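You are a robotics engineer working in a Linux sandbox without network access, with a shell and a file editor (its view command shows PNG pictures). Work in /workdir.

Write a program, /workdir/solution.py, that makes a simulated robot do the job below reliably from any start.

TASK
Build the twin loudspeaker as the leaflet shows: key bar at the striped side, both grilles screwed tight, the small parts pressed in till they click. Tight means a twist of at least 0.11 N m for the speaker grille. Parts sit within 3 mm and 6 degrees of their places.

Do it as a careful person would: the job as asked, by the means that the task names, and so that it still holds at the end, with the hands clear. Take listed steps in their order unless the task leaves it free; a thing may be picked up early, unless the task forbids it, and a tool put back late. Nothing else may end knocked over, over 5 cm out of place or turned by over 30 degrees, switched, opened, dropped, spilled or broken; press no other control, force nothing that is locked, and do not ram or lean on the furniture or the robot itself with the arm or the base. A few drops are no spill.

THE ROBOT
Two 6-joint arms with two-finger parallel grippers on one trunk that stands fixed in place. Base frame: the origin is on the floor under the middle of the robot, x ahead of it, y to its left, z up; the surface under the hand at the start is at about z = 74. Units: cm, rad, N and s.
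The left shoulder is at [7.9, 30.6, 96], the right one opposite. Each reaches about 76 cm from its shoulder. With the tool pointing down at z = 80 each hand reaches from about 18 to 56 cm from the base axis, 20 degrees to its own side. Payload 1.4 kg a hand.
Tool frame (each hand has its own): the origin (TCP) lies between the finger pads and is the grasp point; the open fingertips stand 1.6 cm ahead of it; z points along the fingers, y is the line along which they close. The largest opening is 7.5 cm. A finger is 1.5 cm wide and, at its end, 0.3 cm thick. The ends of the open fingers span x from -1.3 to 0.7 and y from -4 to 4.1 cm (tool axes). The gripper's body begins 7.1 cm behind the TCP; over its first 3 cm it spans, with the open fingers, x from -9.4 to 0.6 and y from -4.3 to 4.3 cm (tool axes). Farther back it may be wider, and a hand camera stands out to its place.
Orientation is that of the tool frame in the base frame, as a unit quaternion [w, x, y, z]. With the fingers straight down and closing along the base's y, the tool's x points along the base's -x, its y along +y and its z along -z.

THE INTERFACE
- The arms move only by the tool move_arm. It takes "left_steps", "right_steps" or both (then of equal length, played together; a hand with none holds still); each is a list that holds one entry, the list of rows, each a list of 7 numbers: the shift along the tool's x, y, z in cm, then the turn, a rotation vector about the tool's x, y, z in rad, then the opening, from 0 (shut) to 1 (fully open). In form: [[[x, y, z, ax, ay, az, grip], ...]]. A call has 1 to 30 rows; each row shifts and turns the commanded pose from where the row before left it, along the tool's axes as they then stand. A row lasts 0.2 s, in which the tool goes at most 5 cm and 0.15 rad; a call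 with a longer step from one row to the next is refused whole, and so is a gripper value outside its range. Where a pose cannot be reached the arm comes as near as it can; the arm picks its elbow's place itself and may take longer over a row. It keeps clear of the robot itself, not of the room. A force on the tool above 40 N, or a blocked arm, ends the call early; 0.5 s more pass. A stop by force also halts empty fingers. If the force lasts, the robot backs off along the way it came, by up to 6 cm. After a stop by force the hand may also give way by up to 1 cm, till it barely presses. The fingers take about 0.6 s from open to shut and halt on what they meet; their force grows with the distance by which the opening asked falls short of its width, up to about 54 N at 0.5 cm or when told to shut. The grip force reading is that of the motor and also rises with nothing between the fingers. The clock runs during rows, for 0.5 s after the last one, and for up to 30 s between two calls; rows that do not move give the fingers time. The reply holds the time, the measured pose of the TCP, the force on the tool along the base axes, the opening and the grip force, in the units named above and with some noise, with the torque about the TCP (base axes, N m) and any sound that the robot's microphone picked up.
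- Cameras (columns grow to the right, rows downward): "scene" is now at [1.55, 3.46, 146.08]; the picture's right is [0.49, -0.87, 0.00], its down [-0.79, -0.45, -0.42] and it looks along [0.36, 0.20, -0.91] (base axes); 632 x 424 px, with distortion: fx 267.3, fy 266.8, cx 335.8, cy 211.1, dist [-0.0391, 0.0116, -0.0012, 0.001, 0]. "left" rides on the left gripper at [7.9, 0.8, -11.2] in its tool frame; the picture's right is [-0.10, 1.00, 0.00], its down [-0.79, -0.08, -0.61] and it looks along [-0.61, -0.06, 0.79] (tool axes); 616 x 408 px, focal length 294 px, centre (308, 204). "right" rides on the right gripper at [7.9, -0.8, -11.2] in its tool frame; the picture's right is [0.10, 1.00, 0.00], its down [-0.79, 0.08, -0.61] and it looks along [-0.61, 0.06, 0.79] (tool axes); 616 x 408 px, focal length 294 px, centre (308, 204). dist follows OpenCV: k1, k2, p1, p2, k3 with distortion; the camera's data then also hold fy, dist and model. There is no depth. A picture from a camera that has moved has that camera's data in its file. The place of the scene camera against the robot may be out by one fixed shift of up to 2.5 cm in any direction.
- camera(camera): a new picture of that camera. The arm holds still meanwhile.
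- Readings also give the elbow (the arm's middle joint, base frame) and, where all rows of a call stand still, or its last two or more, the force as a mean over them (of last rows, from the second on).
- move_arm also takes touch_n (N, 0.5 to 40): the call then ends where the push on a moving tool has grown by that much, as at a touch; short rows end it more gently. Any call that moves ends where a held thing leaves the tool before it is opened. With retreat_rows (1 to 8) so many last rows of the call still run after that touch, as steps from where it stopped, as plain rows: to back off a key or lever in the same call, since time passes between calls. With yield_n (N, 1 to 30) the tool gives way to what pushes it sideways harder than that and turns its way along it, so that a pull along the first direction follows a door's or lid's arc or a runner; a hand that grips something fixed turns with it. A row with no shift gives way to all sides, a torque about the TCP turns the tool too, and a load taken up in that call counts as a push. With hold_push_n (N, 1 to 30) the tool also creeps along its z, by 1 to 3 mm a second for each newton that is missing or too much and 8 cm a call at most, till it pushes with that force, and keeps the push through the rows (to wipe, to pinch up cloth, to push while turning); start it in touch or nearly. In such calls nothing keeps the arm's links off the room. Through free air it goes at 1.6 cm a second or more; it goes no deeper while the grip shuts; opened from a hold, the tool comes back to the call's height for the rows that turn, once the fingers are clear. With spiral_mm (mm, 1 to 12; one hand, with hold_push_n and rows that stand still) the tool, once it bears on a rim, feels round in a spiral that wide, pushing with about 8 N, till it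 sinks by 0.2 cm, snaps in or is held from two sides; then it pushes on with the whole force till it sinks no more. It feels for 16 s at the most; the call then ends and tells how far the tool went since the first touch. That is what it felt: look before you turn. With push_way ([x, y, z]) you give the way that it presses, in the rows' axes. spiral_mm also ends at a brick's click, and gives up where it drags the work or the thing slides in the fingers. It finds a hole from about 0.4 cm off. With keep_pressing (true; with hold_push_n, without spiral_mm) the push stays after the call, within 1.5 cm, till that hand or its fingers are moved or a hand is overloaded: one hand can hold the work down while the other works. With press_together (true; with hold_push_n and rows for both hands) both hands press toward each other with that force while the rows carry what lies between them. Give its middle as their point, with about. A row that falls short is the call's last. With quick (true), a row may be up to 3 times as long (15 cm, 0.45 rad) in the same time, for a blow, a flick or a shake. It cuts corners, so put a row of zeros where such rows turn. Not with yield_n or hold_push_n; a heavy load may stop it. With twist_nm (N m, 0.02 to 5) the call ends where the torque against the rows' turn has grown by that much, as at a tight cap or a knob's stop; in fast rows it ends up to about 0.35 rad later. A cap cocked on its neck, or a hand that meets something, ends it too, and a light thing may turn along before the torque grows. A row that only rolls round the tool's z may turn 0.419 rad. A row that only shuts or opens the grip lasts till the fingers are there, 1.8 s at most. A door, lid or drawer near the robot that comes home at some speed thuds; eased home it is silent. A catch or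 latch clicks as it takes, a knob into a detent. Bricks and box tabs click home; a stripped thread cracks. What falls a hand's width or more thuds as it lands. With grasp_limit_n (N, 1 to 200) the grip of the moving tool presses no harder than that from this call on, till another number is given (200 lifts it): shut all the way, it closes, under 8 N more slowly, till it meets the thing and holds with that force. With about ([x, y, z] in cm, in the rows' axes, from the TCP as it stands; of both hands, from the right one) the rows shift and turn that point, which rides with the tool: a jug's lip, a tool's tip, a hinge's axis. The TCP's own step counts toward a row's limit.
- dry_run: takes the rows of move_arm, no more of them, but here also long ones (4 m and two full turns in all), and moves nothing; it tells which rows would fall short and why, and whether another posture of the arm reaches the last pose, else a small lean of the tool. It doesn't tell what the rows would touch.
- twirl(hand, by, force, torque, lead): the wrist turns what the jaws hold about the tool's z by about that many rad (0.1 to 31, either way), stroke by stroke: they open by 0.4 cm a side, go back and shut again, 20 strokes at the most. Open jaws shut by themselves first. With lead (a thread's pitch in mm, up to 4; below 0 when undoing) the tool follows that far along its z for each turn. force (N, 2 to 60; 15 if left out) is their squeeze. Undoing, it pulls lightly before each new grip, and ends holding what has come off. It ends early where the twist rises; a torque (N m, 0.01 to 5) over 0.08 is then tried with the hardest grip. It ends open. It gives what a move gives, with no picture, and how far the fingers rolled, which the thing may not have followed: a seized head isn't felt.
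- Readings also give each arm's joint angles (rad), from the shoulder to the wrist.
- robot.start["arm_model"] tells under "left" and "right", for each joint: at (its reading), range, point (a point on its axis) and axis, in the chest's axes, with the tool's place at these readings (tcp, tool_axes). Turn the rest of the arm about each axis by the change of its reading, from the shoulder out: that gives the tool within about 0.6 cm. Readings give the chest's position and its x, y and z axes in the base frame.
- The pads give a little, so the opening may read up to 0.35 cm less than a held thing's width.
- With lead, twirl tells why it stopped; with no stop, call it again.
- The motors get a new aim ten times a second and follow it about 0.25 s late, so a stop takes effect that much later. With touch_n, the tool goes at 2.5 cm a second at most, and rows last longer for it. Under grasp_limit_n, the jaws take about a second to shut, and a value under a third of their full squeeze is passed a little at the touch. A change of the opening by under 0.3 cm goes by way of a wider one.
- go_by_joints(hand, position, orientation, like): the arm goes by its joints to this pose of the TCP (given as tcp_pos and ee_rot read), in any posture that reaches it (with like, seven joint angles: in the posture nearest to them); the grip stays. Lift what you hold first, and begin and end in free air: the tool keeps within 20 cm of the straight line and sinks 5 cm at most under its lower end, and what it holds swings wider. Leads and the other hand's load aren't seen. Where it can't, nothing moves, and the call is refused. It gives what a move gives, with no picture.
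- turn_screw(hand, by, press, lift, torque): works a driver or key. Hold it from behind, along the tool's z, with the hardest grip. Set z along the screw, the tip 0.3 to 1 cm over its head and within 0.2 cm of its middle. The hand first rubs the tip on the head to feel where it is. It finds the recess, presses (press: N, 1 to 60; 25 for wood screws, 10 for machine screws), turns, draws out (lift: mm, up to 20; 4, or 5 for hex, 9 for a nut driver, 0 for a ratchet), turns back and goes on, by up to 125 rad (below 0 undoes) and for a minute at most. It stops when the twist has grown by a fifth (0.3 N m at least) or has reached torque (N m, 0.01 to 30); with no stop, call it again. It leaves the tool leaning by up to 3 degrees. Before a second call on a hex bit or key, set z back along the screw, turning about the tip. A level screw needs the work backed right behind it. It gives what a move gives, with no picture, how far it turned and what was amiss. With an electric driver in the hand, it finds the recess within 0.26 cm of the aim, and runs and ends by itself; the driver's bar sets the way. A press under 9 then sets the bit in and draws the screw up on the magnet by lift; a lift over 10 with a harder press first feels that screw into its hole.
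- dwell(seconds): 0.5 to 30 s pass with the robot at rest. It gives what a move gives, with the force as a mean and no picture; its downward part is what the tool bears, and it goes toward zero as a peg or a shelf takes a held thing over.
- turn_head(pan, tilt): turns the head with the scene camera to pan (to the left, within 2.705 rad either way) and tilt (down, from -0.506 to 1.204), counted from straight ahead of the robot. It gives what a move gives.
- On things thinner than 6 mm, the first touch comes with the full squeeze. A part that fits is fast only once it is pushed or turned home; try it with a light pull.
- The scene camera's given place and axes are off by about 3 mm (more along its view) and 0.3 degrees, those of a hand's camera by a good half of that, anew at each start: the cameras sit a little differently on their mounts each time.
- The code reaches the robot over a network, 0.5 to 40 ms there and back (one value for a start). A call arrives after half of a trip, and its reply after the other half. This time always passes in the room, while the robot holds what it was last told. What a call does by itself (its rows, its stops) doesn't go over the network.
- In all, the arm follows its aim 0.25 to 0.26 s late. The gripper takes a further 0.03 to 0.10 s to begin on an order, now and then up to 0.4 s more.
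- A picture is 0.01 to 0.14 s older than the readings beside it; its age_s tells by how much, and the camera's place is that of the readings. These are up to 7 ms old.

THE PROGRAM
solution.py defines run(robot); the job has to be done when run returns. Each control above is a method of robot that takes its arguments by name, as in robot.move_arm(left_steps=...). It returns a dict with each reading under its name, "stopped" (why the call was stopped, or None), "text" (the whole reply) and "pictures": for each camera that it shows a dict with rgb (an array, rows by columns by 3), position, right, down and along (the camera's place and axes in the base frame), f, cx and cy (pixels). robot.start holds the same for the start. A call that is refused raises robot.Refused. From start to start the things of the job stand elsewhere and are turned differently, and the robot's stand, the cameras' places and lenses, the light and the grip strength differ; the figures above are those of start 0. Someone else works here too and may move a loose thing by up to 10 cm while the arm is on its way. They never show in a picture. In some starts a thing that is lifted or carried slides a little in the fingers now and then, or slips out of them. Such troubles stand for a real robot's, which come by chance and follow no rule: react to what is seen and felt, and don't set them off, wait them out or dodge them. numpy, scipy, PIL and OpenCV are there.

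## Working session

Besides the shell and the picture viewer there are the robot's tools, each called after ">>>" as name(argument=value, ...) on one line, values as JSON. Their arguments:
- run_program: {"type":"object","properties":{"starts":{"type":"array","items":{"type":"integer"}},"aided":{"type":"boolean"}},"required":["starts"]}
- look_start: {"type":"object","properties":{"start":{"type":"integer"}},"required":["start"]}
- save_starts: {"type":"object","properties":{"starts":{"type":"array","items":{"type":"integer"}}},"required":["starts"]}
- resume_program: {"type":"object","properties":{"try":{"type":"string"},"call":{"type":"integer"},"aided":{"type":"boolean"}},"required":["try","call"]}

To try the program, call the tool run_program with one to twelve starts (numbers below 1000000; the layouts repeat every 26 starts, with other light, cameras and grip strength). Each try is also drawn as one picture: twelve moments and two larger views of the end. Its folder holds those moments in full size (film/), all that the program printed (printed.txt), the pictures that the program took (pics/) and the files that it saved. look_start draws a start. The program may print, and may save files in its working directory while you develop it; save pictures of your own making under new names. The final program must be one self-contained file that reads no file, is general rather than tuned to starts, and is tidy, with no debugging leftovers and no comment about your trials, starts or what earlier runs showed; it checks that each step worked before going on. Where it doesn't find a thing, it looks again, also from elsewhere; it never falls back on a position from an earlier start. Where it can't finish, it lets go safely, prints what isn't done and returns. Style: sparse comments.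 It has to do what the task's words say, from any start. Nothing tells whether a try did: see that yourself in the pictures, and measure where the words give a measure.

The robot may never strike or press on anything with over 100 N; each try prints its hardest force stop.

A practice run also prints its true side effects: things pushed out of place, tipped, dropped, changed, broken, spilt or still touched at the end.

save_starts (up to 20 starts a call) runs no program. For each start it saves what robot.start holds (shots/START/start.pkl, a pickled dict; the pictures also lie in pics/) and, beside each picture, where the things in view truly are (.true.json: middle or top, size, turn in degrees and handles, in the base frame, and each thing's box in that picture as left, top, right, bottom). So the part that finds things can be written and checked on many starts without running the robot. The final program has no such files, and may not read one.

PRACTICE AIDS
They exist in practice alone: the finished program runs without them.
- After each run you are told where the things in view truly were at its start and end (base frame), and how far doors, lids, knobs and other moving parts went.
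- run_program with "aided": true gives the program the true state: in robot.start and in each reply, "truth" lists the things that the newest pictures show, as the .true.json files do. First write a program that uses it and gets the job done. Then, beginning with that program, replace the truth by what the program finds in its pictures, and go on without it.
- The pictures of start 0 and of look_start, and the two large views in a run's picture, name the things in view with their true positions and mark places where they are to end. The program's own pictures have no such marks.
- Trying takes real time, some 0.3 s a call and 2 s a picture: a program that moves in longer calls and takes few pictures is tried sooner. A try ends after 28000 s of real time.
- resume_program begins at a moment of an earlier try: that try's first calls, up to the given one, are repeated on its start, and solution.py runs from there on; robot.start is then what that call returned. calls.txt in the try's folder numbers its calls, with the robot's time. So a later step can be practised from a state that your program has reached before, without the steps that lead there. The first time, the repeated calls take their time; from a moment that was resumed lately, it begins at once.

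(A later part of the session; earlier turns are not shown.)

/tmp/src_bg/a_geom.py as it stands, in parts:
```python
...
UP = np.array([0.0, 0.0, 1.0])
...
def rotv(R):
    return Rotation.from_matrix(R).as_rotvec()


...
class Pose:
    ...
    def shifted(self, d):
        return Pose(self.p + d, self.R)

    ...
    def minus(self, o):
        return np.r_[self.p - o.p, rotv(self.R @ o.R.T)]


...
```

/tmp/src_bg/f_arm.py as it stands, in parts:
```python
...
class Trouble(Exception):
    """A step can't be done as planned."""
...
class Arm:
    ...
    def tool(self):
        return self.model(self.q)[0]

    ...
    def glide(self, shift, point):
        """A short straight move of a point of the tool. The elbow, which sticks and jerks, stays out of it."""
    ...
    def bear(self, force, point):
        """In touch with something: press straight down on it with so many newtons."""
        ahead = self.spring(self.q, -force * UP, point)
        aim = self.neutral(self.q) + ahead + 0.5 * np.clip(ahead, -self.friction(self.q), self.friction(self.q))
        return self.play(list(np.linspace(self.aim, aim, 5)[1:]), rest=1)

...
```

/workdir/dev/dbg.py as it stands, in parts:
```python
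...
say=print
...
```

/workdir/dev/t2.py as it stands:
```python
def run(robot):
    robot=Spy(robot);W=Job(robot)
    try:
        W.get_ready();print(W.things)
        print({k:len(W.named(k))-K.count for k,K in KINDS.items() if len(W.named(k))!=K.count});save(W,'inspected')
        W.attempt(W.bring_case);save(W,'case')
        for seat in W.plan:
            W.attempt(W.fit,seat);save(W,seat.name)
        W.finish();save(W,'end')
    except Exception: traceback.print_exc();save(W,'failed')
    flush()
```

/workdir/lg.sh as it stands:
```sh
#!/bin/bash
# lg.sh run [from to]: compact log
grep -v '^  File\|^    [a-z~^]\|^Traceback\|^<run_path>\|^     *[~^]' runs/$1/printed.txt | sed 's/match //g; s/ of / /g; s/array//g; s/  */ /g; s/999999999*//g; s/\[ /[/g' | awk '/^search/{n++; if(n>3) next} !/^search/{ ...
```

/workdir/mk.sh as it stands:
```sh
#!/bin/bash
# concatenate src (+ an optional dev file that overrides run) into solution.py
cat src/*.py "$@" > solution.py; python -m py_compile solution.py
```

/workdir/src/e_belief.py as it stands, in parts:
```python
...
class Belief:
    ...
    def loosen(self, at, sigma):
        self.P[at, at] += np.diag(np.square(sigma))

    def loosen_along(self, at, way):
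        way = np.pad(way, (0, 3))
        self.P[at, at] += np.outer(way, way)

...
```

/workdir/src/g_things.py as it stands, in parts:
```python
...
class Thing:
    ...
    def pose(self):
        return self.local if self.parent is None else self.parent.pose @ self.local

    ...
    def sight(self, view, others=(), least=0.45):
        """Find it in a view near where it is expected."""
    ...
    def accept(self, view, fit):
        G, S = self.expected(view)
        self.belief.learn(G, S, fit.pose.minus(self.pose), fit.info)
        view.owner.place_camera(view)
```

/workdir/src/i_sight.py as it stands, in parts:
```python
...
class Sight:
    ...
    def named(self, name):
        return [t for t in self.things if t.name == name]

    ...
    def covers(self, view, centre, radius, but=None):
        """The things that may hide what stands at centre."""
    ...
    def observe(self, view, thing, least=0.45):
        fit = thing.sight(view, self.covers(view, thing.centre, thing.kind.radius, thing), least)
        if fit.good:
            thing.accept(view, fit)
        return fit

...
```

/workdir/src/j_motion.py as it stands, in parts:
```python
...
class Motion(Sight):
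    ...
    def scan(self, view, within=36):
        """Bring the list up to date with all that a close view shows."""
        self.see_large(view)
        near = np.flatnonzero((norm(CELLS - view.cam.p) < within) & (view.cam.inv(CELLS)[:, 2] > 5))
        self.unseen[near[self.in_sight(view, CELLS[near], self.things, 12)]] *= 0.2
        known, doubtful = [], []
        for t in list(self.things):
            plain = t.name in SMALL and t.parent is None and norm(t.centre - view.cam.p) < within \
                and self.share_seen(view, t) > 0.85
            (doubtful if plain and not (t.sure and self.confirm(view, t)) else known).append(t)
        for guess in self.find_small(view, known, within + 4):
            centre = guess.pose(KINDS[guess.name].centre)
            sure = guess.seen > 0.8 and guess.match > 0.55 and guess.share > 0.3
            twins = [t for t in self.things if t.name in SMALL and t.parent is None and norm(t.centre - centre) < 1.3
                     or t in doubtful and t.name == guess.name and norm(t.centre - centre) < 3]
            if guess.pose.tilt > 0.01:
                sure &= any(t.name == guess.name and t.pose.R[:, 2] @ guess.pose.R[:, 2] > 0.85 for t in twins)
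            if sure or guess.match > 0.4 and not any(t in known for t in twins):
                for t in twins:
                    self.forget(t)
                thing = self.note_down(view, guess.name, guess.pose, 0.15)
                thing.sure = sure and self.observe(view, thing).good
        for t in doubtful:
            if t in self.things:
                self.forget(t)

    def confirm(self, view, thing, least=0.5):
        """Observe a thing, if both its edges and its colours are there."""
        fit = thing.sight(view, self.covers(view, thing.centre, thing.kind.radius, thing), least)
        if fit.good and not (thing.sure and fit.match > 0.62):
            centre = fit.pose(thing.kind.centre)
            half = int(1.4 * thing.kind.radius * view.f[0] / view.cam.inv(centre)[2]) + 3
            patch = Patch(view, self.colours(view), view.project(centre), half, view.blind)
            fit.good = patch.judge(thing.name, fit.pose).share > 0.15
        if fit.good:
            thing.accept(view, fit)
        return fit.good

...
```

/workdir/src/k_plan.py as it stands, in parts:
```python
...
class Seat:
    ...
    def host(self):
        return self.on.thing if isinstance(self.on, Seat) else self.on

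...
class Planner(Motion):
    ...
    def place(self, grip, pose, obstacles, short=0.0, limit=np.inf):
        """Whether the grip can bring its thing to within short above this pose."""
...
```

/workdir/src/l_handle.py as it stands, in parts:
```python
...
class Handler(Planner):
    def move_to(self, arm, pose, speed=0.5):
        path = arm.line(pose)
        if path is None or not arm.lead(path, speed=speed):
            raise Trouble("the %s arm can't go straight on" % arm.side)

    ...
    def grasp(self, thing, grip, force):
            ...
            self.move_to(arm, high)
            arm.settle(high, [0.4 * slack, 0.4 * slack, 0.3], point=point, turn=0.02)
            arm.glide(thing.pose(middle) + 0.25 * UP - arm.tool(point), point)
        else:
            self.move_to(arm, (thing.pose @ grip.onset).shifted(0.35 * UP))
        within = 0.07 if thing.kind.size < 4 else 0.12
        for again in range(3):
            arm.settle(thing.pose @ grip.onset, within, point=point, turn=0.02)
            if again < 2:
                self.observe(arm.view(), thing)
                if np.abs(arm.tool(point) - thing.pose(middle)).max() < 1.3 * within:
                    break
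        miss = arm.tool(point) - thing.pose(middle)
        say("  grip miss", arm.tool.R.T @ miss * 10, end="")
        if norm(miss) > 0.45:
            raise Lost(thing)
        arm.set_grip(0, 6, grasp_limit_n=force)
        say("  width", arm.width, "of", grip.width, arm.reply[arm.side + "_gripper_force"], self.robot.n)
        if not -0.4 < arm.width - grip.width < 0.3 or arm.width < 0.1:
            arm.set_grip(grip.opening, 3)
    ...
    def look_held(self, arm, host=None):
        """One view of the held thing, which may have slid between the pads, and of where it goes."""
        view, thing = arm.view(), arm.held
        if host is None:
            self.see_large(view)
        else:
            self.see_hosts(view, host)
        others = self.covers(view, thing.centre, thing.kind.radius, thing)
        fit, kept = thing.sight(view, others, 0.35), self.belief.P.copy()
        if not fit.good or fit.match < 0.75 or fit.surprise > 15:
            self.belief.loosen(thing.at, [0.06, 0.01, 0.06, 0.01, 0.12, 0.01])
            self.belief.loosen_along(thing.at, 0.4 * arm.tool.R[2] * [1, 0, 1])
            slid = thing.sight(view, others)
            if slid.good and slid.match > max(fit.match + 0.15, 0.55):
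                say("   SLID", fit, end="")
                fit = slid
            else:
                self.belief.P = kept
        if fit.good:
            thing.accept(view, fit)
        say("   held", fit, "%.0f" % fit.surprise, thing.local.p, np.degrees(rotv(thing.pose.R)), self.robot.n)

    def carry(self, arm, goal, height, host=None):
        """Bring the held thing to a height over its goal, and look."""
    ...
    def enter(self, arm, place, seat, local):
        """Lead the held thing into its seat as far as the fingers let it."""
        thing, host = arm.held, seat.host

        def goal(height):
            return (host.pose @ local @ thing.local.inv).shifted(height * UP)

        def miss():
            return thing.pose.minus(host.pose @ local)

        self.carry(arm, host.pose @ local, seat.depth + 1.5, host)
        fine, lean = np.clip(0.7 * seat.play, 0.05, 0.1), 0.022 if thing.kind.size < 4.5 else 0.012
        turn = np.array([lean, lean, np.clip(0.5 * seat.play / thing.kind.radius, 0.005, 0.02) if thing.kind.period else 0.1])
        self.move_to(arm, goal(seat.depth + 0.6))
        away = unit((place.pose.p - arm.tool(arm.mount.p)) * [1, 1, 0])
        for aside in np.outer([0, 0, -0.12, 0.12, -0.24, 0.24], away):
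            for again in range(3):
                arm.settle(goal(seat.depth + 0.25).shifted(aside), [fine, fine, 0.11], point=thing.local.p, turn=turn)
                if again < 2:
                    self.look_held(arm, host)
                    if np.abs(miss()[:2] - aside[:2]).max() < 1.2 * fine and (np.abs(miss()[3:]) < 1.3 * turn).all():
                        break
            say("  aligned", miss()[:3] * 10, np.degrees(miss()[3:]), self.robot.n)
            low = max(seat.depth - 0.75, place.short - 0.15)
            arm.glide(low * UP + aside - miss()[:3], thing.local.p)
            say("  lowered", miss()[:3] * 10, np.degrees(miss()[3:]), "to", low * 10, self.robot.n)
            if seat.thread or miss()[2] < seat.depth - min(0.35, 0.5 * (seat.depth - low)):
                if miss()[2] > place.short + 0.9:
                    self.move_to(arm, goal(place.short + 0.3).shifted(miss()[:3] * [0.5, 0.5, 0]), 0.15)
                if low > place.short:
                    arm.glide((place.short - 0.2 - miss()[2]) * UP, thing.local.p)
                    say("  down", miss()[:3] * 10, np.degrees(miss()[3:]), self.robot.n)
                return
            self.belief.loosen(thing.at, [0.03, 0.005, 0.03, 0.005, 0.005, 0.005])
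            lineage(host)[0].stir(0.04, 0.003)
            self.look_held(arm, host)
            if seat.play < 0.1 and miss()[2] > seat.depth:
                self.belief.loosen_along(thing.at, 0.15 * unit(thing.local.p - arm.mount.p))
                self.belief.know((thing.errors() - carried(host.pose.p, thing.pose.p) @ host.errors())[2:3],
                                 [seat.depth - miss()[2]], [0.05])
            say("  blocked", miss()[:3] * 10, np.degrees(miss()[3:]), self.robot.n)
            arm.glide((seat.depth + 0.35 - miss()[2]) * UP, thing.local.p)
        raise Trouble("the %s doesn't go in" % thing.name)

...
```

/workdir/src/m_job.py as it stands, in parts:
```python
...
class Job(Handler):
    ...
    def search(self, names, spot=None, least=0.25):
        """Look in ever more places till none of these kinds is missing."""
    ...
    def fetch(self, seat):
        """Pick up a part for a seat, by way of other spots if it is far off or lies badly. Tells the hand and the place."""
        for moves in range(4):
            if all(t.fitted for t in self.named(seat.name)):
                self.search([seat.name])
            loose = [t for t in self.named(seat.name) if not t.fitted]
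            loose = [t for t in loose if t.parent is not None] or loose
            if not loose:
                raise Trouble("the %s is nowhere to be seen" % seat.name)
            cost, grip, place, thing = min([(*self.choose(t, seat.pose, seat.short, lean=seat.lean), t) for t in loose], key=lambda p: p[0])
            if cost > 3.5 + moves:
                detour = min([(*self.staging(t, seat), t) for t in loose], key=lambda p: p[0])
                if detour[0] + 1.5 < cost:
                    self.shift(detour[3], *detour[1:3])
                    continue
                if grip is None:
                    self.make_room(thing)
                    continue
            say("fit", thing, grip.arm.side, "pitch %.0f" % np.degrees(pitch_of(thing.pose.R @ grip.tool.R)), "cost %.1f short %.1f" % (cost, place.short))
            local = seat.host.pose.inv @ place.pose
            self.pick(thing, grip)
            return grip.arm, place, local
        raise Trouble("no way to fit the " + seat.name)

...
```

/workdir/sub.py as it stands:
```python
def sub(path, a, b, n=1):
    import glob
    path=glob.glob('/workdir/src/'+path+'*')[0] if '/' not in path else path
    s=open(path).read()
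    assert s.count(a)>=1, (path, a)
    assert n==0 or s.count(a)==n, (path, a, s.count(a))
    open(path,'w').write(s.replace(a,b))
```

```bash
cd /workdir && python - <<'E'
from sub import sub
sub('l_','''        thing, host = arm.held, seat.host

        def goal(height):''','''        thing, host, clicks = arm.held, seat.host, arm.clicks
        low = max(seat.depth - 0.75, place.short - 0.15)

        def goal(height):''')
sub('l_','''            return thing.pose.minus(host.pose @ local)

        self.carry(''','''            return thing.pose.minus(host.pose @ local)

        def gone_in(force):
            """The readings run ahead of the hand by 0.3 mm for each newton that it presses."""
            enough = min(0.35 if seat.play < 0.15 else 0.25, 0.5 * (seat.depth - low))
            return arm.clicks > clicks or miss()[2] < seat.depth - enough - 0.03 * force

        self.carry(''')
sub('l_','''                if again < 2:
                    self.look_held(arm, host)
                    if np.abs(miss()[:2]''','''                if again < 2:
                    if not self.look_held(arm, host) and again:
                        raise Trouble("the %s has shifted in the fingers" % thing.name)
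                    if np.abs(miss()[:2]''')
sub('l_','''            low = max(seat.depth - 0.75, place.short - 0.15)
            arm.glide(low''','''            arm.glide(low''')
sub('l_','''            if seat.thread or miss()[2] < seat.depth - min(0.35, 0.5 * (seat.depth - low)):
                if miss()[2] > place.short + 0.9:
                    self.move_to(arm, goal(place.short + 0.3).shifted(miss()[:3] * [0.5, 0.5, 0]), 0.15)
                if low > place.short:
                    arm.glide((place.short - 0.2 - miss()[2]) * UP, thing.local.p)
                    say("  down", miss()[:3] * 10, np.degrees(miss()[3:]), self.robot.n)
                return
''','''            for force in (0, 4, 7) if seat.press else (0, 3.5) if thing.kind.size < 10 else (0,):
                if force:
                    arm.bear(force, thing.local.p)
                    say("  urged", force, miss()[:3] * 10, self.robot.n)
                if seat.thread or gone_in(force):
                    if miss()[2] > place.short + 0.9:
                        self.move_to(arm, goal(place.short + 0.3).shifted(miss()[:3] * [0.5, 0.5, 0]), 0.15)
                    if low > place.short and miss()[2] > place.short + 0.1 * bool(force):
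                        arm.glide((place.short - 0.2 - miss()[2]) * UP, thing.local.p)
                        say("  down", miss()[:3] * 10, np.degrees(miss()[3:]), self.robot.n)
                    return
            if force:
                arm.bear(0.5, thing.local.p)
''')
sub('l_','''            if seat.play < 0.1 and miss()[2] > seat.depth:''','''            if seat.play < 0.1 and 0 < miss()[2] - seat.depth < 0.4:''')
sub('l_','''            self.belief.loosen(thing.at, [0.06, 0.01, 0.06, 0.01, 0.12, 0.01])
            self.belief.loosen_along(thing.at, 0.4 * arm.tool.R[2] * [1, 0, 1])
            slid = thing.sight(view, others)
            if slid.good and slid.match > max(fit.match + 0.15, 0.55):
                say("   SLID", fit, end="")
                fit = slid
            else:
                self.belief.P = kept
        if fit.good:
            thing.accept(view, fit)
        say("   held", fit, "%.0f" % fit.surprise, thing.local.p, np.degrees(rotv(thing.pose.R)), self.robot.n)
''','''            for across, swing in ((0.06, 0.12), (0.4, 0.25))[:1 if fit.good else 2]:
                self.belief.loosen(thing.at, [across, 0.01, across, 0.01, swing, 0.01])
                self.belief.loosen_along(thing.at, 0.4 * arm.tool.R[2] * [1, 0, 1])
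                slid = thing.sight(view, others)
                if slid.good and slid.match > max(fit.match + 0.15, 0.55 if fit.good else 0.48):
                    say("   SLID", fit, end="")
                    fit = slid
                    break
            else:
                self.belief.P = kept
        if fit.good:
            thing.accept(view, fit)
        say("   held", fit, "%.0f" % fit.surprise, thing.local.p, np.degrees(rotv(thing.pose.R)), self.robot.n)
        return fit.good
''')
sub('l_','''                    if not self.look_held(arm, host) and again:
                        raise Trouble("the %s has shifted in the fingers" % thing.name)
                    if np.abs(miss()[:2] - aside[:2]).max() < 1.2 * fine and''','''                    seen = self.look_held(arm, host)
                    if again and not seen:
                        raise Trouble("the %s has shifted in the fingers" % thing.name)
                    if seen and np.abs(miss()[:2] - aside[:2]).max() < 1.2 * fine and''')
sub('j_','''    def confirm(self, view, thing, least=0.5):
        """Observe a thing, if both its edges and its colours are there."""
        fit = thing.sight(view, self.covers(view, thing.centre, thing.kind.radius, thing), least)
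        if fit.good and not (thing.sure and fit.match > 0.62):''','''    def confirm(self, view, thing):
        """Observe a thing, if its edges are plain, or faint and its colours are there."""
        fit = thing.sight(view, self.covers(view, thing.centre, thing.kind.radius, thing), 0.42 if thing.pose.tilt < 0.01 else 0.33)
        if fit.good and not (thing.sure and fit.match > 0.54):''')
sub('j_','''            sure = guess.seen > 0.8 and guess.match > 0.55 and guess.share > 0.3
''','''            sure = guess.seen > 0.8 and guess.match > (0.55 if guess.pose.tilt < 0.01 else 0.42) and guess.share > 0.3
''')
sub('j_','''thing.sure = sure and self.observe(view, thing).good''','''thing.sure = sure and self.observe(view, thing, 0.4).good''')
sub('m_','''            if all(t.fitted for t in self.named(seat.name)):
                self.search([seat.name])
''','''            for again in range(2):
                if all(t.fitted for t in self.named(seat.name)):
                    self.unseen = np.maximum(self.unseen, 0.4 * again)
                    self.search([seat.name])
''')
E
./mk.sh dev/dbg.py dev/t2.py && time python p1.py 0 25 2>&1 | tail -40 & sleep 1; cd /workdir; python p1.py 18 9 2>&1 | tail -40; wait
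```

```text
===== 18 [case at 54.7, 17.1] -93.0
case to [28.  0. 74.] -93.0 [] cost 1.5
shift case at 54.7, 17.1 left pitch 10 [28.  0. 74.] tilt 0
      askew 0 back 11.3 open 2.0 cost 3.2
shift pad at 77.5, 40.6 left pitch 56 [50. 40. 74.] tilt 0
      askew 42 back 0.9 open 7.2 cost 8.4
     4.0s
shift amplifier at 63.1, 34.5 left pitch 26 [51.9 35.7 74. ] tilt 0
shift rivet at 62.4, -18.0 right pitch 26 [ 36. -22.  74.] tilt 0
shift tube at 65.4, 5.5 left pitch 40 [46. 14. 74.] tilt 0
shift tweeter at 65.0, -4.9 right pitch 40 [ 46. -14.  74.] tilt 0
===== 9 [case at 56.2, 13.4] 0.0
case to [36. 14. 74.] 15.157939765158169 [] cost 6.9
shift case at 56.2, 13.4 left pitch 10 [36. 14. 74.] tilt 0
      askew 0 back 2.0 open 2.0 cost 2.6
shift pad at 64.4, 56.3 left pitch 46 [34. 46. 74.] tilt 0
fit battery at 67.6, 46.2 left pitch 40 cost 4.8 short 0.0
shift rivet at 26.8, -28.6 right pitch 10 [28. -6. 74.] tilt 0
shift driver at 76.4, -10.0 right pitch 61 [34. -2. 74.] tilt 0
      askew 0 back 0.0 open 6.2 cost 3.8
shift grille at 35.3, -18.8 right pitch 10 [32. -4. 74.] tilt 0
shift tweeter at 64.9, -2.6 right pitch 40 [34. -2. 74.] tilt 0
shift white at 62.2, -7.1 right pitch 33 [36. -0. 74.] tilt 0
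shift red at 62.8, 28.0 left pitch 26 [48. 30. 74.] tilt 0
===== 0 [case at 39.8, 34.9] 84.0
shift pad at 44.2, 80.5 left pitch 46 [24. 56. 74.] tilt 0
shift rivet at 38.5, -17.0 right pitch 10 [34.  2. 74.] tilt 0
shift rivet at 44.1, -18.4 right pitch 10 [34.  2. 74.] tilt 0
shift rivet at 64.8, 18.8 left pitch 33 [52. 26. 74.] tilt 0
shift tube at 60.7, 3.6 left pitch 33 [40. 56. 74.] tilt 0
shift white at 54.4, -1.8 right pitch 26 [32.  2. 74.] tilt 0
===== 25 [case at 32.6, 26.8] -180.0
case to [26.  0. 74.] 90.00000000000001 [] cost 4.4
shift case at 32.6, 26.8 left pitch 10 [26.  0. 74.] tilt 0
      askew 0 back 11.3 open 2.0 cost 3.0
shift pad at 51.8, 34.4 left pitch 10 [42. -6. 74.] tilt 0
     20.5s
shift pad at 65.6, 73.1 left pitch 56 [46. 42. 74.] tilt 0
      askew 8 back 1.8 open 4.8 cost 5.3
     10.5s
shift tweeter at 57.4, -1.5 right pitch 26 [44. 10. 74.] tilt 0
real	0m55.406s
user	0m54.926s
sys	0m0.148s
```

>>> run_program(starts=[28,32,41,42])

```text
start 28: the program ran to its end; ended at 2774 s after 954 calls; force stops 0; side effects: twin baffle is still touched; picture: runs/032_start28/film.png
truly, at the start (base frame, cm): speaker case middle [53.0, 5.0, 76.5], turned -90.0 degrees; battery pack middle [49.7, 24.8, 74.9], turned 36.0 degrees; amplifier board middle [41.2, 11.5, 74.7], turned 88.0 degrees; damping pad middle [49.3, 33.1, 75.0], turned -110.0 degrees; baffle plate middle [36.3, 29.5, 74.7], turned -88.0 degrees; speaker driver middle [32.8, -38.4, 75.5], turned 23.0 degrees; speaker driver middle [40.9, -0.9, 75.5], turned 115.0 degrees; radio module middle [45.7, -35.0, 74.7], turned -166.0 degrees; push rivet middle [57.1, 19.6, 75.0], turned 84.0 degrees; push rivet middle [39.9, -15.6, 75.0], turned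 -84.0 degrees; push rivet middle [34.4, 9.7, 75.0], turned -67.0 degrees; push rivet middle [44.0, -18.9, 75.0], turned 152.0 degrees; speaker grille middle [40.8, -26.9, 74.6], turned -134.0 degrees; speaker grille middle [45.0, -52.5, 74.6], turned -105.0 degrees; tweeter middle [61.1, -34.0, 75.1], turned 28.0 degrees; bass tube middle [64.6, -44.7, 75.7], turned 121.0 degrees
truly, at the end (base frame, cm): speaker case middle [31.1, -7.0, 76.5], turned -90.0 degrees; battery pack middle [29.7, -2.2, 75.5], turned -90.0 degrees; amplifier board middle [29.6, -11.8, 75.6], turned -90.0 degrees; damping pad middle [34.8, -12.0, 75.6], turned -90.0 degrees; damping pad middle [34.9, -2.0, 75.6], turned 89.0 degrees; baffle plate middle [30.9, -6.6, 81.0], turned -90.0 degrees; speaker driver middle [32.8, -38.4, 75.5], turned 23.0 degrees; speaker driver middle [41.3, -2.4, 75.5], turned 60.0 degrees; radio module middle [30.1, -9.6, 76.0], turned -90.0 degrees; push rivet middle [57.1, 19.6, 75.0], turned 84.0 degrees; push rivet middle [39.9, -15.6, 75.0], turned -84.0 degrees; push rivet middle [44.0, -18.9, 75.0], turned 152.0 degrees; speaker grille middle [40.8, -26.9, 74.6], turned -134.0 degrees; speaker grille middle [45.0, -52.5, 74.6], turned -105.0 degrees; tweeter middle [61.1, -34.0, 75.1], turned 28.0 degrees; bass tube middle [64.6, -44.7, 75.7], turned 121.0 degrees
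78 89.71] 834
  set down [ 0.02 -0.65 -1.89] [-0.03  0.13  0.16]
fit baffle at 46.2, 16.0 left pitch 10 cost 1.6 short 0.0
  grip miss [-0.22 -0.92  1.37]  width 2.34 of 2.4 50.8 855
   hosts [match 0.00 of 0] [0]Looking for the case again.
Traceback (most recent call last):
  File "solution.py", line 2210, in look_held
    self.see_hosts(view, host)
    ~~~~~~~~~~~~~~^^^^^^^^^^^^
  File "solution.py", line 2138, in see_hosts
    raise Lost(lineage(host)[0])
<run_path>.Lost: case at 29.4, -6.3
 860
   held match 0.77 of 660 0 [0.32 3.81 2.27] [ 0.46  0.55 89.69] 865
  set down [-2.19  0.11 -2.3 ] [-0.08  0.45  0.09]
fit baffle at 46.0, 16.0 left pitch 10 cost 1.6 short 0.0
  grip miss [-0.15 -1.43  0.07]  width 2.37 of 2.4 50.1 885
   hosts [match 0.00 of 0] [0]Looking for the case again.
Traceback (most recent call last):
  File "solution.py", line 2210, in look_held
    self.see_hosts(view, host)
    ~~~~~~~~~~~~~~^^^^^^^^^^^^
  File "solution.py", line 2138, in see_hosts
    raise Lost(lineage(host)[0])
<run_path>.Lost: case at 29.3, -6.2
 890
   held match 0.78 of 654 0 [0.3  3.8  2.15] [-0.07  0.11 89.91] 895
  set down [-1.6   1.56 -1.98] [0.21 0.39 0.05]
fit baffle at 46.0, 16.0 left pitch 10 cost 1.6 short 0.0
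  grip miss [0.24 0.01 1.3 ]  width 2.37 of 2.4 48.8 916
   hosts [match 0.00 of 0] [0]Looking for the case again.
Traceback (most recent call last):
  File "solution.py", line 2210, in look_held
    self.see_hosts(view, host)
    ~~~~~~~~~~~~~~^^^^^^^^^^^^
  File "solution.py", line 2138, in see_hosts
    raise Lost(lineage(host)[0])
<run_path>.Lost: case at 29.3, -6.2
 921
   held match 0.78 of 650 0 [0.28 3.81 2.09] [ 0.26  0.31 89.79] 926
  set down [ 0.5   0.24 -1.86] [-0.09  0.13  0.03]
fit baffle at 46.2, 16.0 left pitch 10 cost 1.6 short 0.0
  grip miss [-0.09  0.43 -0.05]  width 2.37 of 2.4 48.3 949
   hosts [match 0.00 of 0] [0]Looking for the case again.
Traceback (most recent call last):
  File "solution.py", line 2210, in look_held
    self.see_hosts(view, host)
    ~~~~~~~~~~~~~~^^^^^^^^^^^^
  File "solution.py", line 2138, in see_hosts
    raise Lost(lineage(host)[0])
<run_path>.Lost: case at 29.3, -6.2
 954
Traceback (most recent call last):
  File "solution.py", line 2825, in run
    W.attempt(W.fit,seat);save(W,seat.name)
    ~~~~~~~~~^^^^^^^^^^^^
  File "solution.py", line 2607, in attempt
    raise Trouble("a step keeps failing")
<run_path>.Trouble: a step keeps failing
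== state failed after call 954 real 2981 s, cpu 1381

start 32: the program ran to its end; ended at 1298 s after 782 calls; force stops 0; side effects: none; picture: runs/032_start32/film.png
truly, at the start (base frame, cm): speaker case middle [55.4, 5.0, 76.5], turned 91.0 degrees; battery pack middle [34.9, 20.9, 74.9], turned -11.0 degrees; amplifier board middle [40.4, 13.8, 74.7], turned 170.0 degrees; damping pad middle [49.0, 31.1, 75.0], turned 123.0 degrees; damping pad middle [64.8, 31.6, 75.0], turned -116.0 degrees; baffle plate middle [34.1, 1.2, 74.7], turned 180.0 degrees; speaker driver middle [60.7, -42.1, 75.5], turned 71.0 degrees; speaker driver middle [38.5, -20.8, 75.5], turned 101.0 degrees; radio module middle [68.0, -28.3, 74.7], turned 93.0 degrees; push rivet middle [64.1, -11.4, 75.0], turned 108.0 degrees; push rivet middle [43.7, -32.6, 75.0], turned 67.0 degrees; push rivet middle [44.0, -46.0, 75.0], turned 177.0 degrees; push rivet middle [29.5, -13.8, 75.0], turned 129.0 degrees; speaker grille middle [33.0, -31.2, 74.6], turned -144.0 degrees; speaker grille middle [29.7, -42.4, 74.6], turned -115.0 degrees; tweeter middle [43.7, -14.3, 75.1], turned 48.0 degrees
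truly, at the end (base frame, cm): speaker case middle [37.8, 18.0, 76.5], turned 166.0 degrees; battery pack middle [42.7, 18.2, 75.5], turned -14.0 degrees; baffle plate middle [37.8, 17.9, 79.1], turned 166.0 degrees; speaker driver middle [31.3, 18.4, 78.1], turned 145.0 degrees; speaker driver middle [43.7, 15.2, 78.1], turned 140.0 degrees; push rivet middle [29.3, 24.6, 78.7], turned 164.0 degrees; push rivet middle [48.5, 19.8, 78.6], turned 179.0 degrees; push rivet middle [27.1, 16.1, 78.6], turned -94.0 degrees; push rivet middle [46.3, 11.3, 78.6], turned 134.0 degrees; speaker grille middle [33.0, -31.2, 74.6], turned -144.0 degrees; speaker grille middle [29.7, -42.4, 74.6], turned -115.0 degrees; tweeter middle [43.7, -14.3, 75.1], turned 48.0 degrees; bass tube middle [44.9, -53.6, 75.7], turned -23.0 degrees; red button middle [51.8, -9.7, 74.8], turned 110.0 degrees; white button middle [31.6, -7.9, 74.8], turned 13.0 degrees; yellow button middle [65.8, -3.2, 74.8], turned 92.0 degrees

search ['driver'] [ 60.  -18.   74.8] 0.37
search ['driver'] [45.  33.  74.8] 0.37
search ['driver'] [45.  60.  74.8] 0.36
search ['driver'] [69.  60.  74.8] 0.35
search ['driver'] [45.  60.  74.8] 0.34
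search ['driver'] [30.  42.  74.8] 0.34
search ['driver'] [27.  42.  74.8] 0.34
  #699 move_arm left hand out of reach, approached as far as the arm can: row 6 (row 6: the arm would meet the robot's body; short by 0.7 cm and 0.087 rad)
  #702 move_arm left hand out of reach, approached as far as the arm can: row 1 (row 1: the arm would meet the robot's body; short by 0.4 cm and 0.017 rad)
Trying again: the left arm was stopped on its way.
Traceback (most recent call last):
  File "solution.py", line 1674, in look_at
    self.travel(best[1], best[2])
    ~~~~~~~~~~~^^^^^^^^^^^^^^^^^^
  File "solution.py", line 1636, in travel
    raise Trouble("the %s arm was stopped on its way" % arm.side)
<run_path>.Trouble: the left arm was stopped on its way
 702
search ['driver'] [ 84.  -39.   74.8] 0.34
search ['driver'] [60.  42.  74.8] 1.46
search ['driver'] [39.  42.  74.8] 1.45
search ['driver'] [39.   0.  74.8] 1.45
search ['driver'] [ 39.  -39.   74.8] 1.45
search ['driver'] [ 69.  -33.   74.8] 1.43
search ['driver'] [63.   3.  74.8] 1.30
search ['driver'] [30.   6.  74.8] 1.23
search ['driver'] [ 30.  -30.   74.8] 1.23
search ['driver'] [ 27.  -54.   74.8] 1.23
search ['driver'] [ 69.  -57.   74.8] 1.23
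search ['driver'] [ 78.  -48.   74.8] 1.17
search ['driver'] [ 48.  -51.   74.8] 1.17
search ['driver'] [ 45.  -12.   74.8] 1.17
search ['driver'] [78.  33.  74.8] 1.17
search ['driver'] [30.  36.  74.8] 1.03
search ['driver'] [27.  54.  74.8] 0.97
search ['driver'] [69.  54.  74.8] 0.97
search ['driver'] [48.  57.  74.8] 0.84
search ['driver'] [45.  36.  74.8] 0.74
search ['driver'] [51.  18.  74.8] 0.74
search ['driver'] [75.  57.  74.8] 0.74
search ['driver'] [27.  -3.  74.8] 0.72
search ['driver'] [ 84.  -30.   74.8] 0.72
Traceback (most recent call last):
  File "solution.py", line 2825, in run
    W.attempt(W.fit,seat);save(W,seat.name)
    ~~~~~~~~~^^^^^^^^^^^^
  File "solution.py", line 2597, in attempt
    return step(*details)
  File "solution.py", line 2677, in fit
    arm, place, local = self.fetch(seat)
                        ~~~~~~~~~~^^^^^^
  File "solution.py", line 2660, in fetch
    raise Trouble("the %s is nowhere to be seen" % seat.name)
<run_path>.Trouble: the driver is nowhere to be seen
== state failed after call 782 real 1153 s, cpu 189

start 41: the program ran to its end; ended at 1247 s after 657 calls; force stops 1, the hardest at 52 N; side effects: none; picture: runs/032_start41/film.png
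truly, at the start (base frame, cm): speaker case middle [58.3, -3.7, 76.5], turned 100.0 degrees; battery pack middle [30.8, 1.1, 74.9], turned 104.0 degrees; amplifier board middle [58.7, 15.7, 74.7], turned 33.0 degrees; damping pad middle [70.3, 31.5, 75.0], turned 51.0 degrees; damping pad middle [40.5, 7.7, 75.0], turned -78.0 degrees; baffle plate middle [35.0, 25.3, 74.7], turned -157.0 degrees; speaker driver middle [35.2, -38.6, 75.5], turned -171.0 degrees; speaker driver middle [38.0, -30.2, 75.5], turned -114.0 degrees; radio module middle [38.4, -13.2, 74.7], turned 72.0 degrees; push rivet middle [22.0, -41.4, 75.0], turned 84.0 degrees; push rivet middle [29.1, -6.2, 75.0], turned 85.0 degrees; push rivet middle [27.2, -22.9, 75.0], turned 63.0 degrees; push rivet middle [39.2, -21.6, 75.0], turned 110.0 degrees; speaker grille middle [61.2, -36.7, 74.6], turned -138.0 degrees; speaker grille middle [50.9, -53.9, 74.6], turned 168.0 degrees; tweeter middle [58.8, -28.2, 75.1], turned 37.0 degrees
truly, at the end (base frame, cm): speaker case middle [26.9, 0.3, 76.5], turned 86.0 degrees; battery pack middle [28.0, -4.6, 75.5], turned 86.0 degrees; amplifier board middle [28.6, 5.0, 75.6], turned 86.0 degrees; damping pad middle [22.7, -4.3, 75.6], turned 86.0 degrees; baffle plate middle [26.8, 0.3, 79.1], turned 86.0 degrees; speaker driver middle [35.2, -38.6, 75.5], turned -171.0 degrees; speaker driver middle [38.0, -30.2, 75.5], turned -114.0 degrees; radio module middle [28.0, 2.9, 76.0], turned 85.0 degrees; push rivet middle [22.0, -41.4, 75.0], turned 84.0 degrees; push rivet middle [21.8, -9.2, 78.6], turned 75.0 degrees; push rivet middle [23.2, 10.5, 78.6], turned 113.0 degrees; push rivet middle [30.5, -9.8, 78.6], turned 153.0 degrees; speaker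 grille middle [61.2, -36.7, 74.6], turned -138.0 degrees; speaker grille middle [50.9, -53.9, 74.6], turned 168.0 degrees; tweeter middle [58.8, -28.2, 75.1], turned 37.0 degrees; bass tube middle [40.8, -8.2, 75.7], turned 56.0 degrees
42.   74.8] 4.84
search ['rivet'] [ 75.  -66.   74.8] 2.41
search ['rivet'] [36.   6.  74.8] 2.14
search ['rivet'] [ 30.  -39.   74.8] 1.86
fit rivet at 22.5, -41.6 right pitch 10 cost 0.2 short 0.1
Looking for the rivet again.
Traceback (most recent call last):
  File "solution.py", line 2149, in grasp
    self.recognise(view, thing)
    ~~~~~~~~~~~~~~^^^^^^^^^^^^^
  File "solution.py", line 2131, in recognise
    raise Lost(thing)
<run_path>.Lost: rivet at 22.5, -41.6
 625
search ['rivet'] [ 24.  -42.   74.8] 4.83
search ['rivet'] [ 30.  -39.   74.8] 1.85
fit rivet at 22.4, -42.0 right pitch 10 cost 0.2 short 0.1
Looking for the rivet again.
Traceback (most recent call last):
  File "solution.py", line 2149, in grasp
    self.recognise(view, thing)
    ~~~~~~~~~~~~~~^^^^^^^^^^^^^
  File "solution.py", line 2131, in recognise
    raise Lost(thing)
<run_path>.Lost: rivet at 22.4, -42.0
 633
search ['rivet'] [ 24.  -42.   74.8] 4.83
search ['rivet'] [ 30.  -39.   74.8] 1.82
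fit rivet at 22.4, -42.0 right pitch 10 cost 0.2 short 0.1
Looking for the rivet again.
Traceback (most recent call last):
  File "solution.py", line 2149, in grasp
    self.recognise(view, thing)
    ~~~~~~~~~~~~~~^^^^^^^^^^^^^
  File "solution.py", line 2131, in recognise
    raise Lost(thing)
<run_path>.Lost: rivet at 22.4, -42.0
 641
search ['rivet'] [ 24.  -42.   74.8] 4.83
search ['rivet'] [ 30.  -39.   74.8] 1.81
fit rivet at 22.4, -42.0 right pitch 10 cost 0.2 short 0.1
Looking for the rivet again.
Traceback (most recent call last):
  File "solution.py", line 2149, in grasp
    self.recognise(view, thing)
    ~~~~~~~~~~~~~~^^^^^^^^^^^^^
  File "solution.py", line 2131, in recognise
    raise Lost(thing)
<run_path>.Lost: rivet at 22.4, -42.0
 649
search ['rivet'] [ 24.  -42.   74.8] 4.83
search ['rivet'] [ 30.  -39.   74.8] 1.82
fit rivet at 22.4, -42.0 right pitch 10 cost 0.2 short 0.1
Looking for the rivet again.
Traceback (most recent call last):
  File "solution.py", line 2149, in grasp
    self.recognise(view, thing)
    ~~~~~~~~~~~~~~^^^^^^^^^^^^^
  File "solution.py", line 2131, in recognise
    raise Lost(thing)
<run_path>.Lost: rivet at 22.4, -42.0
 657
Traceback (most recent call last):
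  File "solution.py", line 2825, in run
    W.attempt(W.fit,seat);save(W,seat.name)
    ~~~~~~~~~^^^^^^^^^^^^
  File "solution.py", line 2607, in attempt
    raise Trouble("a step keeps failing")
<run_path>.Trouble: a step keeps failing
== state failed after call 657 real 1178 s, cpu 302

start 42: the program ran to its end; ended at 960 s after 591 calls; force stops 0; side effects: twin baffle is still touched; picture: runs/032_start42/film.png
truly, at the start (base frame, cm): speaker case middle [52.4, 3.5, 76.5], turned -89.0 degrees; battery pack middle [33.8, 46.3, 74.9], turned 8.0 degrees; amplifier board middle [63.2, 27.0, 74.7], turned -119.0 degrees; damping pad middle [65.3, 39.3, 75.0], turned 94.0 degrees; damping pad middle [51.5, 50.4, 75.0], turned -51.0 degrees; baffle plate middle [37.6, 31.4, 74.7], turned -25.0 degrees; speaker driver middle [31.0, 0.8, 75.5], turned 107.0 degrees; speaker driver middle [33.5, -17.0, 75.5], turned 166.0 degrees; radio module middle [51.3, -40.2, 74.7], turned 172.0 degrees; push rivet middle [43.2, -28.1, 75.0], turned 14.0 degrees; push rivet middle [63.3, -1.3, 75.0], turned -106.0 degrees; push rivet middle [57.7, -43.0, 75.0], turned -160.0 degrees; speaker grille middle [43.6, -21.6, 74.6], turned -102.0 degrees; speaker grille middle [47.8, -47.6, 74.6], turned 61.0 degrees; tweeter middle [39.4, -0.2, 75.1], turned 14.0 degrees; bass tube middle [41.8, -36.2, 75.7], turned 150.0 degrees
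truly, at the end (base frame, cm): speaker case middle [37.5, 14.2, 76.5], turned -29.0 degrees; battery pack middle [32.6, 15.3, 75.5], turned -30.0 degrees; amplifier board middle [41.0, 10.6, 75.6], turned -29.0 degrees; damping pad middle [43.7, 15.1, 75.6], turned 151.0 degrees; damping pad middle [35.0, 20.0, 75.6], turned 151.0 degrees; baffle plate middle [37.3, 14.3, 81.0], turned -29.0 degrees; speaker driver middle [31.0, 0.8, 75.5], turned 107.0 degrees; speaker driver middle [33.5, -17.0, 75.5], turned 166.0 degrees; radio module middle [39.3, 12.1, 75.9], turned -29.0 degrees; push rivet middle [67.6, 12.0, 75.0], turned 130.0 degrees; push rivet middle [43.2, -28.1, 75.0], turned 14.0 degrees; push rivet middle [57.7, -43.0, 75.0], turned -160.0 degrees; speaker grille middle [43.6, -21.6, 74.6], turned -102.0 degrees; speaker grille middle [47.8, -47.6, 74.6], turned 61.0 degrees; tweeter middle [39.4, -0.2, 75.1], turned 14.0 degrees; bass tube middle [41.8, -36.2, 75.7], turned 150.0 degrees
 pitch 10 cost 1.1 short 0.0
  grip miss [ 1.33 -0.1   0.58]  width 2.38 of 2.4 49.7 499
   hosts [match 0.00 of 0] [0]Looking for the case again.
Traceback (most recent call last):
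  File "solution.py", line 2210, in look_held
    self.see_hosts(view, host)
    ~~~~~~~~~~~~~~^^^^^^^^^^^^
  File "solution.py", line 2138, in see_hosts
    raise Lost(lineage(host)[0])
<run_path>.Lost: case at 37.9, 14.1
 503
   held match 0.78 of 656 0 [0.16 3.8  2.14] [0.25 0.54 0.09] 507
  set down [-0.06 -0.   -0.22] [-0.04  0.14  0.01]
fit baffle at 48.0, 32.1 left pitch 10 cost 1.1 short 0.0
  grip miss [1.02 0.32 0.37]  width 2.39 of 2.4 49.6 528
   hosts [match 0.00 of 0] [0]Looking for the case again.
Traceback (most recent call last):
  File "solution.py", line 2210, in look_held
    self.see_hosts(view, host)
    ~~~~~~~~~~~~~~^^^^^^^^^^^^
  File "solution.py", line 2138, in see_hosts
    raise Lost(lineage(host)[0])
<run_path>.Lost: case at 37.9, 14.1
 532
   held match 0.79 of 654 0 [0.17 3.79 2.2 ] [-0.04  0.64 -0.04] 536
  set down [0.36 0.83 0.02] [0.08 0.1  0.07]
fit baffle at 48.0, 32.1 left pitch 10 cost 1.1 short 0.0
  grip miss [ 0.74 -0.25  0.67]  width 2.37 of 2.4 50.3 556
   hosts [match 0.54 of 9] [7]   held match 0.76 of 656 0 [0.27 3.79 2.24] [ -0.23  -0.04 -29.12] 560
   hosts [match 0.00 of 0] [0]Looking for the case again.
Traceback (most recent call last):
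  File "solution.py", line 2210, in look_held
    self.see_hosts(view, host)
    ~~~~~~~~~~~~~~^^^^^^^^^^^^
  File "solution.py", line 2138, in see_hosts
    raise Lost(lineage(host)[0])
<run_path>.Lost: case at 37.8, 14.1
 564
   held match 0.78 of 656 0 [0.27 3.79 2.24] [-0.02  0.24  0.12] 568
  set down [-0.08  0.82  0.09] [-0.01  0.06  0.11]
fit baffle at 48.0, 32.1 left pitch 10 cost 1.1 short 0.0
  grip miss [ 0.38 -0.36  0.89]  width 2.39 of 2.4 50.1 587
   hosts [match 0.00 of 0] [0]Looking for the case again.
Traceback (most recent call last):
  File "solution.py", line 2210, in look_held
    self.see_hosts(view, host)
    ~~~~~~~~~~~~~~^^^^^^^^^^^^
  File "solution.py", line 2138, in see_hosts
    raise Lost(lineage(host)[0])
<run_path>.Lost: case at 37.9, 14.0
 591
Traceback (most recent call last):
  File "solution.py", line 2825, in run
    W.attempt(W.fit,seat);save(W,seat.name)
    ~~~~~~~~~^^^^^^^^^^^^
  File "solution.py", line 2607, in attempt
    raise Trouble("a step keeps failing")
<run_path>.Trouble: a step keeps failing
== state failed after call 591 real 848 s, cpu 106
```

```bash
cd /workdir; W=150 ./lg.sh 032_start28 1 75
```

```text
bearings True 0 48
[leaflet at 79.3, 11.3, case at 51.3, 5.6, rack at 53.1, -20.1, baffle at 34.1, 30.0, grille at 39.3, -27.0, grille at 43.7, -53.1, driver at 31.3, -3
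{'pad': 6, 'battery': 2, 'knob': 2, 'white': 3}
== state inspected after call 221 real 1132 s, cpu 612
case to [34. 0. 74.] 0.733922089420778 [driver at 39.3, -0.6] cost 9.2
shift driver at 39.3, -0.6 left pitch 10 [46. 46. 74.] tilt 0
 grip miss [-1.23 0.23 1.23] width 0.0 4.4 30.6 235
Looking for the driver again.
 236
search ['driver'] [39. 0. 74.8] 5.56
case to [30. -4. 74.] -103.65066737679587 [driver at 39.3, 0.3, yellow at 34.6, -7.7] cost 10.4
shift driver at 39.3, 0.3 left pitch 10 [46. 46. 74.] tilt 0
 grip miss [0.76 0.9 0.23] width 0.01 4.4 16.5 351
Looking for the driver again.
 352
search ['driver'] [63. -45. 74.8] 5.48
case to [30. -6. 74.] -88.49991745501792 [yellow at 34.7, -8.5] cost 9.0
shift yellow at 34.7, -8.5 right pitch 10 [42. -42. 74.] tilt 0
 grip miss [-0.21 -0.96 0.2 ] width 1.28 1.4 22.0 475
 held 0.79 38 1 [0.31 -0.02 2.37] [-0.03 -0.29 -55.14] 479
 set down [-0.21 -0.32 -0.87] [0.09 0.12 -0.01]
shift case at 51.2, 9.5 left pitch 10 [30. -6. 74.] tilt 0
Looking for the case again.
 491
case to [30. -6. 74.] -88.62473954094818 [] cost 5.2
shift case at 51.8, 6.1 left pitch 10 [30. -6. 74.] tilt 0
Looking for the case again.
 500
case to [30. -6. 74.] -88.7304013603334 [] cost 5.2
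shift case at 51.8, 6.1 left pitch 10 [30. -6. 74.] tilt 0
 grip miss [0.1 0.72 -0.41] width 0.3 0.25 50.6 513
 held 0.75 294 8 [0.7 5.62 4.53] [-0.23 0.99 -88.65] 517
 set down [0.75 -2. -1.51] [-0.02 -0.11 -0.12]
== state case after call 525 real 2306 s, cpu 1288
fit pad at 32.4, 50.4 left pitch 26 cost 1.0 short 0.1
 grip miss [0.24 0.36 -0.9 ] width 4.93 5.0 20.9 532
 hosts [0.77 354] [8] held 0.57 65 12 [0.61 0.01 2.41] [-2.67 -1.89 91.32] 536
 hosts [0.63 370] [10] held 0.91 41 2 [0.58 0.01 2.45] [-0.53 0.02 90.91] 540
 hosts [0.65 377] [8] held 0.91 65 3 [0.57 0.01 2.48] [0.28 0.57 90.85] 542
 aligned [0.46 1.16 11.16] [-0.17 0.61 -0.42] 542
 lowered [-0.36 0.76 1.74] [-0.11 0.99 -0.42] to 1.5000000000000002 543
 down [-0.55 0.71 1.48] [-0.09 1.01 -0.42] 544
 bore 3 [-0.81 0.84 1.25] [-0.2 0.4 3.9] 545
 hosts [0.73 366] [1] seated? [0.90 84, 0.86 83] [1, 11] [([-0.5, 2.3, -0.2, 2.3, -0. , -0.6]), ([-0.5, 1.7, 0. , 1.4, 0.1, -0.5])] 550
== state pad after call 550 real 2362 s, cpu 1314
fit pad at 46.4, 34.0 left pitch 26 cost 1.0 short 0.1
 grip miss [0.51 -0.59 -1.35] width 4.91 5.0 21.6 560
 hosts [0.78 313] [34] held 0.86 66 7 [1.01 0. 2.39] [-2.03 -1.22 91.15] 564
 hosts [0.70 299] [7] held 0.93 65 2 [0.99 0. 2.41] [-0.24 0.01 91.29] 568
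 aligned [1.07 0.67 12.7 ] [-0.15 -0.07 0.03] 568
 lowered [0.89 0.13 6.48] [-0.22 0.13 0.07] to 1.5000000000000002 569
 down [0.96 0.04 3.1 ] [-0.21 0.17 0.07] 570
 bore 3 [0.28 0.74 1.02] [1.1 -3.8 4. ] 571
 hosts [0.74 346] [1] seated? [0.91 82, 0.86 83] [1, 9] [([0.6, 1.6, -0.5, 2.3, -0.4, -0.2]), ([0.5, 0.8, -0.2, 1.4, -0. , 0.2])] 576
== state pad after call 576 real 2421 s, cpu 1341
fit battery at 47.4, 25.8 left pitch 10 cost 0.3 short 0.0
 grip miss [-0.09 -1.02 1.27] width 3.67 3.7 22.7 589
 hosts [0.74 304] [3] held 0.75 96 2 [0.27 0.02 1.91] [1.27 0.93 -88.31] 593
 hosts [0.71 304] [6] held 0.72 96 1 [0.26 0.02 1.93] [0.42 0.09 -88.95] 598
 aligned [-0.73 1.11 10.74] [0.34 -0.12 -0.25] 598
 lowered [0.39 -0.32 1.54] [0.28 -0.12 -0.25] to 0.5000000000000004 599
 down [0.44 -0.55 1.3 ] [0.24 -0.14 -0.24] 600
 bore 3 [0.36 -0.41 1.13] [-0.5 1.2 2.8] 601
 hosts [0.75 338] [0] seated? [0.69 136, 0.65 136] [1, 2] [([2.7, 0. , -2.2, 1.3, 0.1, -0. ]), ([1.5, -0.1, -0.8, 0.1, 0.2, -0.5])] 606
== state battery after call 606 real 2449 s, cpu 1343
fit amplifier at 39.4, 12.7 left pitch 0 cost 1.0 short 0.0
 grip miss [0.59 0.5 0.44] width 2.16 2.2 22.0 614
 hosts [0.53 253] [5] held 0.61 212 0 [0.47 0. 1.87] [-0.09 -0.2 -88.43] 621
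 hosts [0.53 221] [4] held 0.62 212 0 [0.46 0.01 1.87] [0.11 -0.25 -88.69] 624
 hosts [0.61 225] [9] held 0.62 212 0 [0.46 0.01 1.87] [0.06 -0.46 -88.68] 628
 aligned [-0.09 0.49 10.26] [-0.44 -0.43 -0.03] 635
 lowered [0.44 -0.46 5.34] [-0.44 -0.43 -0.02] to 0.76 636
 urged 3.5 [0.79 -1.09 5.08] 637
 hosts [0.62 219] [14] held 0.63 212 0 [0.46 0.01 1.87] [0.15 -0.52 -88.67] 639
 blocked [-0.32 -0.64 7.86] [-0.23 -0.34 0. ] 639
```

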